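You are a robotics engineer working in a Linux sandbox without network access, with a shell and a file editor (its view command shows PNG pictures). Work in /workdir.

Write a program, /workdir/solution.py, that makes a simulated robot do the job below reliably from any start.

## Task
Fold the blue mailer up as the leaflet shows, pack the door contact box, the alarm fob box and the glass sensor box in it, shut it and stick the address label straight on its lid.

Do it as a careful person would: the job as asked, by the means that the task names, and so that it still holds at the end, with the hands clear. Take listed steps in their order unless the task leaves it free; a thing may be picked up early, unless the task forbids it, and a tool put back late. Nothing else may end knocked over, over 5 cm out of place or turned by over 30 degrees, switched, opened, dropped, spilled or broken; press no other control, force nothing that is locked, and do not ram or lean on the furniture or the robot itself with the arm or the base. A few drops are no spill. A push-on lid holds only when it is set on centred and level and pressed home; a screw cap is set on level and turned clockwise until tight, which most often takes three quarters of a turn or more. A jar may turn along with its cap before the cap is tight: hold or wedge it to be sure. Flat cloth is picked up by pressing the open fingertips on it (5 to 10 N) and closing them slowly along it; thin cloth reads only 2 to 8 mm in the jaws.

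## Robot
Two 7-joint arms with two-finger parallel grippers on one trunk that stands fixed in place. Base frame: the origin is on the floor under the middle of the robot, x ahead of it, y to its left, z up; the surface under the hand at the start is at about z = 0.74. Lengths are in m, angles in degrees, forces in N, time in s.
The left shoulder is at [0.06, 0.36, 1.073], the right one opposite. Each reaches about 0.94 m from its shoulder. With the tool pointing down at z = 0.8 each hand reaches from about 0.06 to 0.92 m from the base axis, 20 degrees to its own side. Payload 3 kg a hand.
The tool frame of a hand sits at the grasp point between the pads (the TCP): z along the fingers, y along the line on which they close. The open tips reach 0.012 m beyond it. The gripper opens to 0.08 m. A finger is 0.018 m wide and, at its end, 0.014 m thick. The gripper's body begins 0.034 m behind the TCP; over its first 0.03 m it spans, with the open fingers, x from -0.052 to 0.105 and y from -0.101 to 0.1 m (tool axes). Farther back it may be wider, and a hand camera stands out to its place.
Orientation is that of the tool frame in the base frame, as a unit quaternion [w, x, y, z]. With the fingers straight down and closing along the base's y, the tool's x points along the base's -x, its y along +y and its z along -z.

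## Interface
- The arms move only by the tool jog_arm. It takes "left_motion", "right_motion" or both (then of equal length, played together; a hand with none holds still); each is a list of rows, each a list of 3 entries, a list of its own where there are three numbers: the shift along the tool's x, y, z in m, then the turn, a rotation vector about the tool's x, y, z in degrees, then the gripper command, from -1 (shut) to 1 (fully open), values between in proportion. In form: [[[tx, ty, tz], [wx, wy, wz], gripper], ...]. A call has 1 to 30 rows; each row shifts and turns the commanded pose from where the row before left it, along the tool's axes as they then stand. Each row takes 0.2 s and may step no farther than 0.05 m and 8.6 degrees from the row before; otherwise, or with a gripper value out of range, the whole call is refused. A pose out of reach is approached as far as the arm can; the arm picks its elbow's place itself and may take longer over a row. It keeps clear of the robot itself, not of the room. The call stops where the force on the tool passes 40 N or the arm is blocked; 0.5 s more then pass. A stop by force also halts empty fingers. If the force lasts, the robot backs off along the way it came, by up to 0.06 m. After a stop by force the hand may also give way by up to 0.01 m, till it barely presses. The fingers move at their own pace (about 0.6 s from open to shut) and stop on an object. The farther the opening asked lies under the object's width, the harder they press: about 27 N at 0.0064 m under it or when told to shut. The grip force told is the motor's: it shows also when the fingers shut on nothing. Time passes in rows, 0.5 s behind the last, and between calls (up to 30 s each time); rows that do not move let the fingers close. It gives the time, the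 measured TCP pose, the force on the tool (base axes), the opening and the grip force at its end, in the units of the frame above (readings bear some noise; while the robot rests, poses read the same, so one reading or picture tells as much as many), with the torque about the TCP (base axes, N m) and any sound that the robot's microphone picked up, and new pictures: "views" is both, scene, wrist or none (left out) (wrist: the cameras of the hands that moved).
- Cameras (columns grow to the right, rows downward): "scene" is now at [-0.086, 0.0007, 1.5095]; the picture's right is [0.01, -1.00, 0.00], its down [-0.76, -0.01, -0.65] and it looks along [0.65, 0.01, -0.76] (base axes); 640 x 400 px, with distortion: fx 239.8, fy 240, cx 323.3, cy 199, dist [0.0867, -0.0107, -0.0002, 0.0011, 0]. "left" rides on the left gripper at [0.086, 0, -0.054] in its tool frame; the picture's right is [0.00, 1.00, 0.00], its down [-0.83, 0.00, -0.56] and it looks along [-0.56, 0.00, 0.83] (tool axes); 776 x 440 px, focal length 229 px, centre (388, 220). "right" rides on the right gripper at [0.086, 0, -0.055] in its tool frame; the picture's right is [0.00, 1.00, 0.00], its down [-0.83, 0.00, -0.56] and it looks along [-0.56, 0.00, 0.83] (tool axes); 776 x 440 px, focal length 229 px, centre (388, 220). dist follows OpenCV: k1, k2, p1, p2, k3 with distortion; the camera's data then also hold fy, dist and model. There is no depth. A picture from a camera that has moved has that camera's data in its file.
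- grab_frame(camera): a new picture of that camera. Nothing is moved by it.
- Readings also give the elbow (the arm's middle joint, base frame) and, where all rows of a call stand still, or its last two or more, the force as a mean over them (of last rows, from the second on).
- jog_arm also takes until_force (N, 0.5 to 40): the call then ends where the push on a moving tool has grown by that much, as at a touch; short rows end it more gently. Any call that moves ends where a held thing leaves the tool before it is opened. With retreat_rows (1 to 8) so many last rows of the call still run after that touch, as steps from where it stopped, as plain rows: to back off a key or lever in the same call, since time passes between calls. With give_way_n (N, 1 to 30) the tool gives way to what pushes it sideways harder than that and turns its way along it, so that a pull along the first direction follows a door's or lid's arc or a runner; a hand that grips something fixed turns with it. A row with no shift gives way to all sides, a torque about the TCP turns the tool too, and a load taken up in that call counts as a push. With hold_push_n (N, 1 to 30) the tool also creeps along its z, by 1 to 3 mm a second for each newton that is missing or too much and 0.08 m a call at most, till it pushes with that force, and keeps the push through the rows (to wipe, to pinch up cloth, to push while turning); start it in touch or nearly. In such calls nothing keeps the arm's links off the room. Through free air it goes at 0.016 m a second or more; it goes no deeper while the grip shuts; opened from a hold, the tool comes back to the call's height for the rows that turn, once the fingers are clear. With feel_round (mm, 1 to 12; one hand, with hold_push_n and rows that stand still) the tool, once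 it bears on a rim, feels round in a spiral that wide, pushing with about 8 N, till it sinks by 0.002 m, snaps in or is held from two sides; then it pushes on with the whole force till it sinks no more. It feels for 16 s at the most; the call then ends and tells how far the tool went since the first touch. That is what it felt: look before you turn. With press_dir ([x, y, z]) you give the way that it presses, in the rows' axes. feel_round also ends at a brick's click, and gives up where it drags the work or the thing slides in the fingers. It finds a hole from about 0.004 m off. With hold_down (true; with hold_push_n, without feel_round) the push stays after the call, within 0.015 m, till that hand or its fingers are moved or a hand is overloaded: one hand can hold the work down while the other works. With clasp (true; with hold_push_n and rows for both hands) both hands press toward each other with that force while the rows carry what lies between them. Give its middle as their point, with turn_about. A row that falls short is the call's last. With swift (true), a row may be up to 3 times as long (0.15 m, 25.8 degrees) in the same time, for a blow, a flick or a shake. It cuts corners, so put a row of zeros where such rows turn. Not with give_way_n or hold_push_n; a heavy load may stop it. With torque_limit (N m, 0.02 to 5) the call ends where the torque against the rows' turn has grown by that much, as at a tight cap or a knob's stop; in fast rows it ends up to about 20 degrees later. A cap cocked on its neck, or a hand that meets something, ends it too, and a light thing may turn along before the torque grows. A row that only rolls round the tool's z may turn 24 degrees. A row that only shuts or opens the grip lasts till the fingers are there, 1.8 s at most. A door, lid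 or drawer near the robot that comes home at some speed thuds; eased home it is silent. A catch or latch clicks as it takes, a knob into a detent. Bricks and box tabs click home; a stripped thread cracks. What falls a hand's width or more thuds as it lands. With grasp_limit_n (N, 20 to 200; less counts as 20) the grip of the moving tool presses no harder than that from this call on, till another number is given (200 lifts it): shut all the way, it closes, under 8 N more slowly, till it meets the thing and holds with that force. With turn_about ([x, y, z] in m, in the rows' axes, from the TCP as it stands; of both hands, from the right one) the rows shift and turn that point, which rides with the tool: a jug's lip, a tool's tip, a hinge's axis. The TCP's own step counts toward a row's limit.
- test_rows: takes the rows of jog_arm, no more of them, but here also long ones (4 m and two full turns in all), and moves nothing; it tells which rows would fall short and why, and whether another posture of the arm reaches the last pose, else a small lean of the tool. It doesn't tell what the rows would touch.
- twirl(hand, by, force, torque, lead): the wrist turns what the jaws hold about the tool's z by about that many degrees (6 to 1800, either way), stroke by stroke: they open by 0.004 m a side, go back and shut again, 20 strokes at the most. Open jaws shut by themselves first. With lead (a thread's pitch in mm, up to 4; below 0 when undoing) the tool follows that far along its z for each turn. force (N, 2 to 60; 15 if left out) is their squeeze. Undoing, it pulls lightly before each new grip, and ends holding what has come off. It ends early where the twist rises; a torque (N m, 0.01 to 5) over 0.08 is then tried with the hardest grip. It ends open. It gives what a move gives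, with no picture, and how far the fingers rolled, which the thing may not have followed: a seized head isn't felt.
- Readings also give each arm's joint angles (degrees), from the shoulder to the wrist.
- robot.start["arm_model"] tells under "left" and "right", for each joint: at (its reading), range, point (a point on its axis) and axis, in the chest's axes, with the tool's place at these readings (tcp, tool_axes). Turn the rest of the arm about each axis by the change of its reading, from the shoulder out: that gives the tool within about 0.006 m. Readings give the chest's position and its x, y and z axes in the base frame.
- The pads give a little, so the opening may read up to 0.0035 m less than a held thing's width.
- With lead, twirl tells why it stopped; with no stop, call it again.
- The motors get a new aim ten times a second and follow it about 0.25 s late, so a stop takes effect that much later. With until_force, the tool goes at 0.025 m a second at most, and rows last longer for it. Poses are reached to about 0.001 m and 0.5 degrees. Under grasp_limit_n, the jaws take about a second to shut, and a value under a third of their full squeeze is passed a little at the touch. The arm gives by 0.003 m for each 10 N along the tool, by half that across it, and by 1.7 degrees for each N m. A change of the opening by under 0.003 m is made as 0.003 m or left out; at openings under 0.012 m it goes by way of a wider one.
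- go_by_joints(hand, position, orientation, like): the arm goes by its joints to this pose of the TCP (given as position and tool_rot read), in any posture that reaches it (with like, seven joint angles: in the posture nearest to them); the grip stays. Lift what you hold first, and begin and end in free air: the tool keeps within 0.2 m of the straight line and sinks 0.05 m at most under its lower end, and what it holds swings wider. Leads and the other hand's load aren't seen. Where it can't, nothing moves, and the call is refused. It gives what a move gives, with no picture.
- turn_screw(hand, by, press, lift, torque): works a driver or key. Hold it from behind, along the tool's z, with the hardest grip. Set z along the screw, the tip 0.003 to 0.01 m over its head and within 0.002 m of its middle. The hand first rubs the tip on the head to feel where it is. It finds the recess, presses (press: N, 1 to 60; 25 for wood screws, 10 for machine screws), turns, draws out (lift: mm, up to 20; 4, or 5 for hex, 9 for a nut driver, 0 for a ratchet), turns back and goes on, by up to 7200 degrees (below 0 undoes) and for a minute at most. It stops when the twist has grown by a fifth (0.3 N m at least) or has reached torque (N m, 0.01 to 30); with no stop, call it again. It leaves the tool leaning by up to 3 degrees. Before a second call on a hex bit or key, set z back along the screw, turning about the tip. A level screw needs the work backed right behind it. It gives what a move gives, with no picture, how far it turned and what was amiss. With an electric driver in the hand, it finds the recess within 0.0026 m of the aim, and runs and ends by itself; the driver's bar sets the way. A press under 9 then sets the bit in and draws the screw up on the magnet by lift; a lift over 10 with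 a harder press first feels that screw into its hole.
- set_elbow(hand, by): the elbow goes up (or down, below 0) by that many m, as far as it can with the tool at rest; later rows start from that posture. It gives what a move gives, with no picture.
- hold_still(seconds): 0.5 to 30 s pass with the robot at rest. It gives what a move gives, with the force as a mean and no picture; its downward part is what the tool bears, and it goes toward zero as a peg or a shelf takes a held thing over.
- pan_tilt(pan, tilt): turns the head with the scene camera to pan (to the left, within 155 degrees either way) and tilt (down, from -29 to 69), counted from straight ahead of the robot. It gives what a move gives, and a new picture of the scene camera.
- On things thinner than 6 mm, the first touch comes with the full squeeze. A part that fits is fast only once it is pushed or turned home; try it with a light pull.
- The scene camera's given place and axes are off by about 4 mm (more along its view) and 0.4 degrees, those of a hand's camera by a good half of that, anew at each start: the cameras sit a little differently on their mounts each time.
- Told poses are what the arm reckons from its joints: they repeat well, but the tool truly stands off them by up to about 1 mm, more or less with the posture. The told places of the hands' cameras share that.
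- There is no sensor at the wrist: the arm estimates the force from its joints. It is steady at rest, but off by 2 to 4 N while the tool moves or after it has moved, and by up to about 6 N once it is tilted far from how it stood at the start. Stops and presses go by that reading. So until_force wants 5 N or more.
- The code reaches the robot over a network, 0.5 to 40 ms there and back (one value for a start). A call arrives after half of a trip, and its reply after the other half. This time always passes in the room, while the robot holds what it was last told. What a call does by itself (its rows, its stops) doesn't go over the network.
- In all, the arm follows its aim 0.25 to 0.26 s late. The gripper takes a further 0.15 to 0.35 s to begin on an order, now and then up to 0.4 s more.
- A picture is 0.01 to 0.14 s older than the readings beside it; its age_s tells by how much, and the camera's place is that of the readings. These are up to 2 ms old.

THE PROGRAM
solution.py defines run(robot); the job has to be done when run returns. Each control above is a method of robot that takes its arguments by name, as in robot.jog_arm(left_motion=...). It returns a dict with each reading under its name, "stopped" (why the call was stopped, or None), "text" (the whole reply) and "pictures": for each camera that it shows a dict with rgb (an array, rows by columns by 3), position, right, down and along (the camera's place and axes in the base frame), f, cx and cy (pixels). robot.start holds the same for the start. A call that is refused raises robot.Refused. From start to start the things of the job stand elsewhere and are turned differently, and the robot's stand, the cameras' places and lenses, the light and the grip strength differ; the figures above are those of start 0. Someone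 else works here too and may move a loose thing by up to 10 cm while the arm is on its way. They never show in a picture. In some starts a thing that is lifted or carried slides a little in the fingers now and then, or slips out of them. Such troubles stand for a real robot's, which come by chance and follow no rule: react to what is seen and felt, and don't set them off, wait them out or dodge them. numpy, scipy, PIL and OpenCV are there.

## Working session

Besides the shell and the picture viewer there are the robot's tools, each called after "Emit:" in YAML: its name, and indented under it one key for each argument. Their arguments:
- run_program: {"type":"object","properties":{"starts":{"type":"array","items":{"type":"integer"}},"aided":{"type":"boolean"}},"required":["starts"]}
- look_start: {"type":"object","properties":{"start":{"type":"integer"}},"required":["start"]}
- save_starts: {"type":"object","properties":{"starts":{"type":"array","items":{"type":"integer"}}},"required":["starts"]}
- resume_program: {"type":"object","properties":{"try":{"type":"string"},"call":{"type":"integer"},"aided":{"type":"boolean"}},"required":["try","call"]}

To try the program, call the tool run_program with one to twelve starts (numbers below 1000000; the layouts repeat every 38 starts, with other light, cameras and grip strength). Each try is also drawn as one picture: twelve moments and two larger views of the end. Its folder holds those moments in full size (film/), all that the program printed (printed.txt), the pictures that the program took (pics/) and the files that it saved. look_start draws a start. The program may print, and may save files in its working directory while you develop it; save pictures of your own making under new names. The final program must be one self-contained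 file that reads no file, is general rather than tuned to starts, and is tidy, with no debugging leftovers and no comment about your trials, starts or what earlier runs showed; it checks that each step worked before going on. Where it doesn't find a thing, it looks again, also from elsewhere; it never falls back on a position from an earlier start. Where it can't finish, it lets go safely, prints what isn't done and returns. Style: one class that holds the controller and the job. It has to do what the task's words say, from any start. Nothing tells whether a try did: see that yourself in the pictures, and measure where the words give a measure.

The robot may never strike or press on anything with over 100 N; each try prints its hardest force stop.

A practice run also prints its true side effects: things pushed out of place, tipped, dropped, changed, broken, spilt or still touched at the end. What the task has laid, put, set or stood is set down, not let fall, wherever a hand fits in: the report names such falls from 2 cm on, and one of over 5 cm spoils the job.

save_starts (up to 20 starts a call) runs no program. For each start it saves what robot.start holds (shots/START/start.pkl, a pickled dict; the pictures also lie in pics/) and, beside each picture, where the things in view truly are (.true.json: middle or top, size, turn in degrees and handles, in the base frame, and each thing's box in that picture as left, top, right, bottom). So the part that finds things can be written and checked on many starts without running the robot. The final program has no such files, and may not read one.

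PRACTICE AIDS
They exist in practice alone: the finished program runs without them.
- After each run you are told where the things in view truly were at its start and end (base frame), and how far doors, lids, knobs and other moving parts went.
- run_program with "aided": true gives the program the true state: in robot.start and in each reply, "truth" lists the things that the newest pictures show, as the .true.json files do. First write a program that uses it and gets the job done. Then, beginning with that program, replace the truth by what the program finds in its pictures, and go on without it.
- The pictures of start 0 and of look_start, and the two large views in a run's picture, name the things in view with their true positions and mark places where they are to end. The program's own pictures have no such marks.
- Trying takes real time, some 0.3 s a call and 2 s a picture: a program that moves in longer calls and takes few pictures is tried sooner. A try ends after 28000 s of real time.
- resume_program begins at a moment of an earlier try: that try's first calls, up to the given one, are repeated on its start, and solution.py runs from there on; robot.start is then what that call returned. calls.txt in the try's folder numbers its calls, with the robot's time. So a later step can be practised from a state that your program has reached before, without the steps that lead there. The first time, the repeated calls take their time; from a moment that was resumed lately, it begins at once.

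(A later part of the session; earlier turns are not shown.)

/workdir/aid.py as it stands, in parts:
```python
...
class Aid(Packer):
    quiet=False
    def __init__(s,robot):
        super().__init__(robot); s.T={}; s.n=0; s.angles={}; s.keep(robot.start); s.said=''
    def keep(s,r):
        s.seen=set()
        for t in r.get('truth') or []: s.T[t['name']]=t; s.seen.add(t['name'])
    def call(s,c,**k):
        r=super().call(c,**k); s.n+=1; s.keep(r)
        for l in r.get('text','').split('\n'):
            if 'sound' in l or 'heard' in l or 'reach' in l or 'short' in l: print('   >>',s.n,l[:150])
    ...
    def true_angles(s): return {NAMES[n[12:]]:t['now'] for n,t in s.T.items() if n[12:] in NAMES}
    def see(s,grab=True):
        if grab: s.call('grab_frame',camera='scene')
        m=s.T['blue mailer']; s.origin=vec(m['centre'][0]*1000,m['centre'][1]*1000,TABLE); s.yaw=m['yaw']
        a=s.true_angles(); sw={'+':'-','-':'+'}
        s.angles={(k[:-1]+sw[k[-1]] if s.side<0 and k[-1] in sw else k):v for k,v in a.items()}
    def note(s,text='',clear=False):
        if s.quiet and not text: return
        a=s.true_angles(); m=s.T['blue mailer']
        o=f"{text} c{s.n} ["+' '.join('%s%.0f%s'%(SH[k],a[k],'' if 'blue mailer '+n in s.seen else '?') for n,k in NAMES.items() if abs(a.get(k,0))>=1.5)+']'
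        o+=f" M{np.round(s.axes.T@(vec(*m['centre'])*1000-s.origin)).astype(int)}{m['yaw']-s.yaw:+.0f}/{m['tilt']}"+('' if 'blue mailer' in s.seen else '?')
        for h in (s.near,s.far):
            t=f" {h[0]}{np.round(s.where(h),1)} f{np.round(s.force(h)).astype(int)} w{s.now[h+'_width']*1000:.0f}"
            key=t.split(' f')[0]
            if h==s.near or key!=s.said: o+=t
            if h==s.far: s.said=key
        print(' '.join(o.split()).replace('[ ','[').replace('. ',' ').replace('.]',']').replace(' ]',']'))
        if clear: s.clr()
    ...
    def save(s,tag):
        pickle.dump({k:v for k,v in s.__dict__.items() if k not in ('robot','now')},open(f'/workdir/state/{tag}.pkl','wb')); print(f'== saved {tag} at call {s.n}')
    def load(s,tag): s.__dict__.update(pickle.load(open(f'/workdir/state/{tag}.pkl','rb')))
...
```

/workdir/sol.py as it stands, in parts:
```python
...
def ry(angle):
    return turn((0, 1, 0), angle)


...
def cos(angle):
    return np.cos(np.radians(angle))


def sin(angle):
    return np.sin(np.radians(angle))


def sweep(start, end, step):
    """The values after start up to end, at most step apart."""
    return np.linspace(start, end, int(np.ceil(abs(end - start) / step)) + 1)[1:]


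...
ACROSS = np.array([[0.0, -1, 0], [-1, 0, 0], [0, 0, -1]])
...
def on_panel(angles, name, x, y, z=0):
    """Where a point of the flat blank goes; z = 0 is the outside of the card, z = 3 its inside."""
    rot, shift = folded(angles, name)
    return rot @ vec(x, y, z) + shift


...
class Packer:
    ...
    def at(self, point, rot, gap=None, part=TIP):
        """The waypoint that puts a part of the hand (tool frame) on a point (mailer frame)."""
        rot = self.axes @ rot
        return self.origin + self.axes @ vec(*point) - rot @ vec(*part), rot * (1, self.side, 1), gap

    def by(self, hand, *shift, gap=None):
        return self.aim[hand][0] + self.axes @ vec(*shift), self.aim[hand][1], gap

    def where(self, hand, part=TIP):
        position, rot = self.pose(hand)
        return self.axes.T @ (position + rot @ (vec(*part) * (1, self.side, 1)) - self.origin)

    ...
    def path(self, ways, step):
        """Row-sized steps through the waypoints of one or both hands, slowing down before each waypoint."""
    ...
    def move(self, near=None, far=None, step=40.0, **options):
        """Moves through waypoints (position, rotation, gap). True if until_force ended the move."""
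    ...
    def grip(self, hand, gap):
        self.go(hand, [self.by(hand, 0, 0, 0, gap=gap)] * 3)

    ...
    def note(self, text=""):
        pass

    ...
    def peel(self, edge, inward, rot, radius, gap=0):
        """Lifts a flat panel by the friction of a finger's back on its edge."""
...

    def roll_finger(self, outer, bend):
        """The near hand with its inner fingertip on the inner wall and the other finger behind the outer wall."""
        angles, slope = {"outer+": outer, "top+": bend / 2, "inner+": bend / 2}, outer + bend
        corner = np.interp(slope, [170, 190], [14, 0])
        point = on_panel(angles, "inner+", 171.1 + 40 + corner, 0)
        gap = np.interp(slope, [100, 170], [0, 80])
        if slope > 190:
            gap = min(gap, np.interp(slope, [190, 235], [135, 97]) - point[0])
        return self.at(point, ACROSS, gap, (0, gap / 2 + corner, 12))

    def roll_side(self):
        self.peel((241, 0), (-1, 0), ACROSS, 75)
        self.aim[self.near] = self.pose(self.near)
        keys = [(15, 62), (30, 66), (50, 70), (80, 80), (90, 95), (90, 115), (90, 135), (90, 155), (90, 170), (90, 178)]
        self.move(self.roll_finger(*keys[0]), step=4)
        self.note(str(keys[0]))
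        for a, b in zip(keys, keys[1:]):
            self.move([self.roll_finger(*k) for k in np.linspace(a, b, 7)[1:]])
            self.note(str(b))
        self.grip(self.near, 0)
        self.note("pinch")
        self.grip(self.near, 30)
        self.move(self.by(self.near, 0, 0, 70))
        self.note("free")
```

```bash
cd /workdir; python - <<'E'
s=open('sol.py').read()
a=s.index("    def roll_finger(")
s=s[:a]+'''    def roll_finger(self, outer, bend):
        """The near hand with its inner fingertip on the inner wall and the other finger behind the outer wall."""
        top, slope = bend * np.interp(bend, [90, 180], [0.3, 0.5]), outer + bend
        corner = np.interp(slope, [170, 190], [14, 0])
        reach = np.interp(slope, [60, 85], [54, 40]) + corner
        point = on_panel({"outer+": outer, "top+": top, "inner+": bend - top}, "inner+", 171.1 + reach, 0)
        gap = np.interp(slope, [100, 170], [0, 80])
        if slope > 190:
            gap = min(gap, np.interp(slope, [190, 235], [135, 97]) - point[0])
        return self.at(point, ry(np.interp(slope, [110, 160], [28, 0])) @ ACROSS, gap, (0, gap / 2 + corner, 12))

    def roll_side(self):
        self.peel((241, 0), (-1, 0), ACROSS, 75)
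        toe = (0, 14, 12)
        self.move(self.at(self.where(self.near, toe) - (0, 0, 1), ry(28) @ ACROSS, 0, toe), step=3)
        self.note("lean")
        keys = [(0, 72), (10, 76), (30, 78), (50, 80), (80, 85), (90, 95), (90, 115), (90, 135), (90, 155), (90, 170), (90, 178)]
        self.move(self.roll_finger(*keys[0]), step=2)
        self.note(str(keys[0]))
        for a, b in zip(keys, keys[1:]):
            self.move([self.roll_finger(*k) for k in np.linspace(a, b, 7)[1:]])
            self.note(str(b))
        self.grip(self.near, 0)
        self.note("pinch")
        self.grip(self.near, 30)
        self.move(self.by(self.near, 0, 0, 70))
        self.note("free")
'''
open('sol.py','w').write(s)
s=open('aid.py').read()
s=s.replace("a=s.true_angles(); m=s.T['blue mailer']\n","a=s.true_angles(); m=s.T['blue mailer']\n        if s.only: a={k:v for k,v in a.items() if SH[k] in s.only.split()}\n").replace("    quiet=False\n","    quiet=False; only=''\n").replace("abs(a.get(k,0))>=1.5","k in a and abs(a[k])>=1.5").replace("if k not in ('robot','now')","if k not in ('robot','now','only','quiet')")
open('aid.py','w').write(s)
E
cat > solution.py <<'E'
import sys; sys.path.insert(0,'/workdir')
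from aid import *
@main
def run(b):
    b.load('up1'); b.only='F B Lo Lt Li Lf Lb'
    b.roll_side(); b.see(); b.note('end',True); b.save('side1')
E
```

```text
(no output)
```

Emit:
resume_program:
  try: "038_start37"
  call: 94
  aided: true

```text
start 37: the program ran to its end; ended at 287 s after 21 calls; force stops 0; side effects: post box right inner is still touched; picture: runs/039_start37/film.png
truly, at the start (base frame, m): blue mailer middle [0.575, -0.014, 0.741], turned -118.0 degrees; door contact box middle [0.558, 0.391, 0.753], turned 24.0 degrees; blue mailer inside top [0.578, -0.016, 0.743], turned -118.0 degrees; alarm fob box middle [0.522, 0.46, 0.752], turned 27.0 degrees; glass sensor box middle [0.487, 0.53, 0.753], turned 30.0 degrees; address label middle [0.544, -0.32, 0.815], turned -125.0 degrees; yellow pick tray middle [0.522, 0.46, 0.746], turned 27.0 degrees; blue mailer right outer wall middle [0.514, -0.128, 0.741], turned to -0.0 degrees (shut 90.0, open 0.0); blue mailer right wall top middle [0.496, -0.162, 0.741], turned to 0.0 degrees (shut 90.0, open 0.0); blue mailer right front ear middle [0.438, -0.073, 0.741], turned to -0.0 degrees (shut 90.0, open 0.0); blue mailer right inner wall middle [0.478, -0.196, 0.741], turned to 0.0 degrees (shut 90.0, open 0.0); blue mailer right back ear middle [0.602, -0.161, 0.741], turned to 0.0 degrees (shut 90.0, open 0.0); blue mailer front wall middle [0.492, 0.03, 0.741], turned to 0.0 degrees (shut 90.0, open 0.0); blue mailer back wall middle [0.658, -0.059, 0.741], turned to -0.0 degrees (shut 90.0, open 0.0); blue mailer right lid wing middle [0.689, -0.198, 0.741], turned to 0.0 degrees (shut 90.0, open 0.0); blue mailer left front ear middle [0.547, 0.132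, 0.741], turned to -0.0 degrees (shut 90.0, open 0.0)
truly, at the end (base frame, m): blue mailer middle [0.492, 0.028, 0.742], turned -90.0 degrees; door contact box middle [0.558, 0.391, 0.753], turned 24.0 degrees; blue mailer inside top [0.496, 0.028, 0.743], turned -90.0 degrees; alarm fob box middle [0.522, 0.46, 0.752], turned 27.0 degrees; glass sensor box middle [0.487, 0.53, 0.753], turned 30.0 degrees; address label middle [0.544, -0.32, 0.815], turned -125.0 degrees; blue mailer right inner wall middle [0.493, -0.178, 0.741], turned to 0.2 degrees (shut 90.0, open 0.0); blue mailer right wall top middle [0.493, -0.14, 0.741], turned to -0.2 degrees (shut 90.0, open 0.0); blue mailer left back ear middle [0.529, 0.119, 0.78], turned to 89.1 degrees (shut 90.0, open 0.0); blue mailer left front ear middle [0.456, 0.118, 0.778], turned to 89.0 degrees (shut 90.0, open 0.0); blue mailer right outer wall middle [0.493, -0.101, 0.742], turned to 0.0 degrees (shut 90.0, open 0.0); blue mailer left lid wing middle [0.59, 0.137, 0.861], turned to -4.2 degrees (shut 90.0, open 0.0); blue mailer left outer wall middle [0.491, 0.156, 0.749], turned to 12.9 degrees (shut 90.0, open 0.0); blue mailer left inner wall middle [0.49, 0.213, 0.79], turned to 48.8 degrees (shut 90.0, open 0.0); blue mailer left wall top middle [0.49, 0.194, 0.758], turned to 0.7 degrees (shut 90.0, open 0.0); blue mailer right front ear middle [0.425, -0.088, 0.775], turned to -12.1 degrees (shut 90.0, open 0.0)
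truly, parts that move: blue mailer right outer wall turns from 90 (shut) to 0 (open) degrees: -0 at the start, -0 to 4.2 on the way, 0 at the end; blue mailer right wall top turns from 90 (shut) to 0 (open) degrees: 0 at the start, -0.2 to 0.5 on the way, -0.2 at the end; blue mailer right front ear turns from 90 (shut) to 0 (open) degrees: -0 at the start, -12.2 to -0 on the way, -12.1 at the end; blue mailer right inner wall turns from 90 (shut) to 0 (open) degrees: 0 at the start, 0 to 0.4 on the way, 0.2 at the end; blue mailer right back ear turns from 90 (shut) to 0 (open) degrees: 0 at the start, -12.6 to 0 on the way, -12.6 at the end; blue mailer front wall turns from 90 (shut) to 0 (open) degrees: 0 at the start, 0 to 90.3 on the way, 85.6 at the end; blue mailer back wall turns from 90 (shut) to 0 (open) degrees: -0 at the start, -0 to 80.8 on the way, 80.4 at the end; blue mailer right lid wing turns from 90 (shut) to 0 (open) degrees: 0 at the start, 0 to 0 on the way, 0 at the end
table c96 [F86? B81? Lf94? Lb88] M[0 0 2]+0/0 l[259.2 -0.9 0.1] f[-1 -1 0] w0
edge c97 [F86? B81? Lf94 Lb88] M[0 0 2]+0/0 l[253.2 -0.8 0.7] f[1 -1 0] w0 r[-222.9 -3.6 4.8] f[2 0 19] w50
peel c99 [F86? B81? Lt14 Li46 Lf94 Lb88] M[-2 0 2]+0/0 l[216.9 -0.1 61.2] f[5 -1 2] w0 r[-225.2 -3.9 4.9] f[-3 0 20] w50
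lean c100 [F86? B81? Lo7 Lt9 Li41 Lf94 Lb88] M[-2 0 2]+0/0 l[214.3 -0.1 53.7] f[1 -1 -2] w0
(0, 72) c101 [F86? B81? Lo7 Lt12 Li48 Lf94 Lb88] M[-2 0 2]+0/0 l[202.3 -0.3 54.6] f[2 -1 -1] w0
(10, 76) c102 [F86? B81? Lo10 Lt13 Li61 Lf94 Lb88] M[-2 0 2]+0/0 l[185.5 -0.1 64.2] f[3 2 -1] w0 r[-225.1 -3.9 4.9] f[-3 0 20] w50
(30, 78) c103 [F86? B81? Lo15 Lt13 Li82 Lf94 Lb88] M[-2 0 9]+0/4 l[158.9 -0.3 85] f[4 1 -1] w10
(50, 80) c104 [F86? B81? Lo30 Lt11 Li96 Lf94 Lb88] M[-2 0 11]+0/5 l[135.5 -0.6 95.2] f[2 -1 -2] w34
(80, 85) c105 [F86? B81? Lo13 Li49 Lf94 Lb88] M[-2 0 2]+0/0 l[101.8 -0.2 92.5] f[1 0 1] w74
(90, 95) c106 [F86 B81? Lo13 Li49 Lf94 Lb88] M[-2 0 2]+0/0 l[87.9 -0.4 75.6] f[0 -1 1] w80
(90, 115) c107 [F86 B81? Lo13 Li49 Lf94 Lb88] M[-2 0 2]+0/0 l[85.5 -1 61.6] f[1 0 1] w70
(90, 135) c108 [F86 B80 Lo13 Li49 Lf94 Lb88] M[-2 0 2]+0/0 l[80 -0.9 48.5] f[1 0 1] w47
(90, 155) c109 [F86 B80 Lo13 Li49 Lf94 Lb88] M[-2 0 2]+0/0 l[81.5 -0.8 38.9] f[-1 0 1] w30
(90, 170) c110 [F86 B80 Lo13 Li49 Lf94 Lb88] M[-2 0 2]+0/0 l[86.1 -0.4 33.7] f[0 -1 1] w18 r[-225 -3.9 4.9] f[-3 -1 20] w50
(90, 178) c111 [F86 B80 Lo13 Li49 Lf94 Lb88] M[-2 0 2]+0/0 l[88.7 -0.7 32] f[0 -1 1] w15
pinch c112 [F86 B80 Lo13 Li49 Lf89 Lb89] M[-2 0 2]+0/0 l[88.8 -0.9 32.2] f[1 -1 1] w2
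free c114 [F86? B80? Lo13 Li49 Lf89 Lb89] M[-2 0 2]+0/0 l[88.4 -0.5 102.8] f[1 1 -1] w30
end c115 [F86? B80? Lo13 Li49 Lf89 Lb89] M[0 0 2]+0/0 l[90.4 -0.5 102.8] f[1 1 -1] w30 r[-223 -3.9 4.9] f[-3 0 19] w50
   ~ r.tip+/tab 3, r.tip+/Ri 0, r.tip-/tab 3, r.tip-/Ri 1 l[66,17,-35,138,19,30,16] r[40,27,-16,139,-9,20,-55]
== saved side1 at call 115
```

```bash
cd /workdir; python - <<'E'
s=open('sol.py').read()
a=s.index("    def roll_finger(")
s=s[:a]+'''    def roll_side(self):
        def toe(x, z, lean, gap=0):
            return self.at((x, 0, z), ry(lean) @ ACROSS, gap, (0, gap / 2 + 14, 12))

        def straddle(outer, reach, lean, gap):
            return self.at(on_panel({"outer+": outer}, "outer+", 93.2 + reach, 0), ry(lean) @ ACROSS, gap, (0, -gap / 2, 12))

        self.peel((241, 0), (-1, 0), ACROSS, 75)
        x, _, z = self.where(self.near, (0, 14, 12))
        self.move(toe(x, z - 1, 26), step=3)
        for k in [(182, 56, 26), (165, 50, 24), (171, 22, 17)]:
            self.move(toe(*k), step=4); self.note(str(k))
        for a, b in ((15, 30), (30, 45), (45, 60), (60, 72)):
            self.move([toe(93.2 + 80 * cos(c), 1.5 + 80 * sin(c), 17) for c in sweep(a, b, 3)]); self.note(str(b))
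        self.move(toe(110, 84, 35, 45), step=4); self.note("open")
        for k in [(60, 57, 48, 58), (75, 54, 42, 62), (90, 50, 30, 62), (90, 46, 22, 56), (90, 42, 15, 48), (90, 34, 5, 32), (90, 31, 0, 18)]:
            self.move(straddle(*k), step=4); self.note(str(k))
        self.move([self.at((89.8, 0, 32), ACROSS, 0)] * 4)
        self.note("pinch")
        self.grip(self.near, 30)
        self.move(self.by(self.near, 0, 0, 70))
        self.note("free")
'''
open('sol.py','w').write(s)
E
```

```text
(no output)
```

Emit:
resume_program:
  try: "038_start37"
  call: 94
  aided: true

```text
start 37: the program ran to its end; ended at 290 s after 25 calls; force stops 0; side effects: post box right inner is still touched; post box left inner is still touched; picture: runs/040_start37/film.png
truly, at the start (base frame, m): blue mailer middle [0.575, -0.014, 0.741], turned -118.0 degrees; door contact box middle [0.558, 0.391, 0.753], turned 24.0 degrees; blue mailer inside top [0.578, -0.016, 0.743], turned -118.0 degrees; alarm fob box middle [0.522, 0.46, 0.752], turned 27.0 degrees; glass sensor box middle [0.487, 0.53, 0.753], turned 30.0 degrees; address label middle [0.544, -0.32, 0.815], turned -125.0 degrees; yellow pick tray middle [0.522, 0.46, 0.746], turned 27.0 degrees; blue mailer right outer wall middle [0.514, -0.128, 0.741], turned to -0.0 degrees (shut 90.0, open 0.0); blue mailer right wall top middle [0.496, -0.162, 0.741], turned to 0.0 degrees (shut 90.0, open 0.0); blue mailer right front ear middle [0.438, -0.073, 0.741], turned to -0.0 degrees (shut 90.0, open 0.0); blue mailer right inner wall middle [0.478, -0.196, 0.741], turned to 0.0 degrees (shut 90.0, open 0.0); blue mailer right back ear middle [0.602, -0.161, 0.741], turned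 to 0.0 degrees (shut 90.0, open 0.0); blue mailer front wall middle [0.492, 0.03, 0.741], turned to 0.0 degrees (shut 90.0, open 0.0); blue mailer back wall middle [0.658, -0.059, 0.741], turned to -0.0 degrees (shut 90.0, open 0.0); blue mailer right lid wing middle [0.689, -0.198, 0.741], turned to 0.0 degrees (shut 90.0, open 0.0); blue mailer left front ear middle [0.547, 0.132, 0.741], turned to -0.0 degrees (shut 90.0, open 0.0)
truly, at the end (base frame, m): blue mailer middle [0.491, 0.028, 0.784], turned -89.0 degrees; door contact box middle [0.558, 0.391, 0.753], turned 24.0 degrees; blue mailer inside top [0.495, 0.027, 0.786], turned -89.0 degrees; alarm fob box middle [0.522, 0.46, 0.752], turned 27.0 degrees; glass sensor box middle [0.487, 0.53, 0.753], turned 30.0 degrees; address label middle [0.544, -0.32, 0.815], turned -125.0 degrees; blue mailer left outer wall middle [0.49, 0.113, 0.836], turned to 90.3 degrees (shut 90.0, open 0.0); blue mailer left inner wall middle [0.49, 0.102, 0.839], turned to 123.6 degrees (shut 90.0, open 0.0); blue mailer right inner wall middle [0.493, -0.173, 0.742], turned to 11.6 degrees (shut 90.0, open 0.0); blue mailer left wall top middle [0.49, 0.103, 0.873], turned to 49.5 degrees (shut 90.0, open 0.0); blue mailer left back ear middle [0.527, 0.11, 0.838], turned to 89.8 degrees (shut 90.0, open 0.0); blue mailer left front ear middle [0.454, 0.109, 0.836], turned to 89.9 degrees (shut 90.0, open 0.0); blue mailer right wall top middle [0.493, -0.134, 0.742], turned to 8.0 degrees (shut 90.0, open 0.0); blue mailer right outer wall middle [0.492, -0.098, 0.755], turned to -9.1 degrees (shut 90.0, open 0.0); blue mailer front wall middle [0.429, 0.02, 0.819], turned to 85.8 degrees (shut 90.0, open 0.0); blue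 mailer back wall middle [0.555, 0.022, 0.819], turned to 81.6 degrees (shut 90.0, open 0.0)
truly, parts that move: blue mailer right outer wall turns from 90 (shut) to 0 (open) degrees: -0 at the start, -9.1 to 0.1 on the way, -9.1 at the end; blue mailer right wall top turns from 90 (shut) to 0 (open) degrees: 0 at the start, -0.2 to 8 on the way, 8 at the end; blue mailer right front ear turns from 90 (shut) to 0 (open) degrees: -0 at the start, -12.2 to -0 on the way, -12.1 at the end; blue mailer right inner wall turns from 90 (shut) to 0 (open) degrees: 0 at the start, 0 to 11.6 on the way, 11.6 at the end; blue mailer right back ear turns from 90 (shut) to 0 (open) degrees: 0 at the start, -12.6 to 0 on the way, -12.6 at the end; blue mailer front wall turns from 90 (shut) to 0 (open) degrees: 0 at the start, 0 to 85.9 on the way, 85.8 at the end; blue mailer back wall turns from 90 (shut) to 0 (open) degrees: -0 at the start, -0 to 81.6 on the way, 81.6 at the end; blue mailer right lid wing turns from 90 (shut) to 0 (open) degrees: 0 at the start, 0 to 0 on the way, 0 at the end
table c96 [F86? B81? Lf94? Lb88] M[0 0 2]+0/0 l[259.1 -1.1 0.1] f[0 -1 0] w0
edge c97 [F86? B81? Lf94 Lb88] M[0 0 2]+0/0 l[253.2 -0.4 0.8] f[2 0 1] w0 r[-223 -3.6 4.7] f[1 -1 22] w50
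peel c99 [F86? B81? Lt14 Li46 Lf94 Lb88] M[-2 0 2]+0/0 l[216.9 0.1 61.4] f[4 -1 1] w0 r[-224.8 -3.8 4.7] f[-2 0 20] w50
(182, 56, 26) c101 [F86? B81? Lo3 Lt13 Li60 Lf94 Lb88] M[-2 0 2]+0/0 l[194 -0.4 49.2] f[3 -1 -1] w0 r[-224.7 -3.8 4.7] f[-2 -1 20] w50
(165, 50, 24) c102 [F86? B81? Lt11 Li85 Lf94 Lb88] M[-2 0 2]+0/0 l[177.8 -0.8 43.9] f[3 3 0] w0
(171, 22, 17) c103 [F86? B81? Lt4 Li86 Lf94 Lb88] M[-2 0 2]+0/0 l[183.7 -0.3 18.4] f[1 1 5] w0
30 c104 [F86? B81? Lo12 Lt9 Li82 Lf94 Lb88] M[-2 -1 2]+1/0 l[176.3 -0.6 36] f[4 0 0] w0
45 c105 [F86? B81? Lo27 Lt10 Li83 Lf94 Lb88] M[-2 -1 2]+1/0 l[163.4 -0.6 52.7] f[3 -1 -1] w0
60 c106 [F86? B81? Lo43 Lt10 Li83 Lf94 Lb88] M[-2 -1 2]+1/0 l[146.5 -0.6 66.4] f[5 0 -1] w0
72 c107 [F86? B81? Lo55 Lt10 Li84 Lf94 Lb88] M[-2 -1 2]+1/0 l[130.6 -0.5 73.5] f[2 0 1] w0
open c108 [F86? B81? Lo63 Lt8 Li74 Lf94 Lb88] M[-2 -1 1]+1/0 l[139.6 -1.1 63.2] f[1 -2 2] w45
(60, 57, 48, 58) c109 [F86? B81? Lo84 Lt4 Li54 Lf94 Lb88] M[-2 -1 2]+1/0 l[103.2 -1.2 70.8] f[0 1 -2] w58
(75, 54, 42, 62) c110 [F86 B81? Lo90 Lt5 Li60 Lf94 Lb90] M[-2 -1 2]+1/0 l[85 -0.9 73.5] f[2 1 -1] w61
(90, 50, 30, 62) c111 [F86 B81 Lo89 Lt8 Li82 Lf94 Lb89] M[-2 -1 2]+1/0 l[67.8 -0.8 66] f[0 1 0] w61
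(90, 46, 22, 56) c112 [F86 B81 Lo90 Lt10 Li96 Lf94 Lb90] M[-2 -1 2]+1/0 l[68.7 -0.9 56.7] f[1 -1 0] w56
(90, 42, 15, 48) c113 [F86 B81 Lo89 Lt10 Li114 Lf94 Lb89] M[-2 -1 2]+1/0 l[71.9 -0.9 48.4] f[1 2 0] w46
(90, 34, 5, 32) c114 [F86 B81 Lo90 Lt14 Li133 Lf92 Lb90] M[-2 -1 2]+1/0 l[77.8 -0.8 36.3] f[-1 2 0] w32 r[-224.6 -3.8 4.7] f[-2 -1 20] w50
(90, 31, 0, 18) c115 [F86 B81 Lo90 Lt41 Li126 Lf90 Lb90] M[-1 -1 2]+1/0 l[84.5 -0.2 33] f[-3 0 4] w17 r[-224.4 -3.8 4.7] f[-1 0 20] w50
pinch c116 [F86 B82 Lo90 Lt57 Li122 Lf90 Lb90] M[-1 0 2]+0/0 l[88.9 -0.2 31.5] f[-4 0 2] w9
free c118 [F86 B82 Lo90 Lt49 Li124 Lf90 Lb90] M[-2 -1 44]+1/11 l[85.6 -1.7 98.5] f[-11 0 -8] w32 r[-220.7 -3.9 4.6] f[5 -1 18] w50
end c119 [F86 B82 Lo90 Lt50 Li124 Lf90 Lb90] M[0 0 44]+0/11 l[87.6 0.8 98.5] f[-11 0 -8] w32 r[-218.6 -6.7 4.6] f[5 -1 18] w50
   ~ r.tip+/tab 3, r.tip+/Ri 4, r.tip-/tab 3, r.tip-/Ri 4 l[77,20,-44,137,27,31,11] r[40,27,-15,139,-9,20,-55]
== saved side1 at call 119
```

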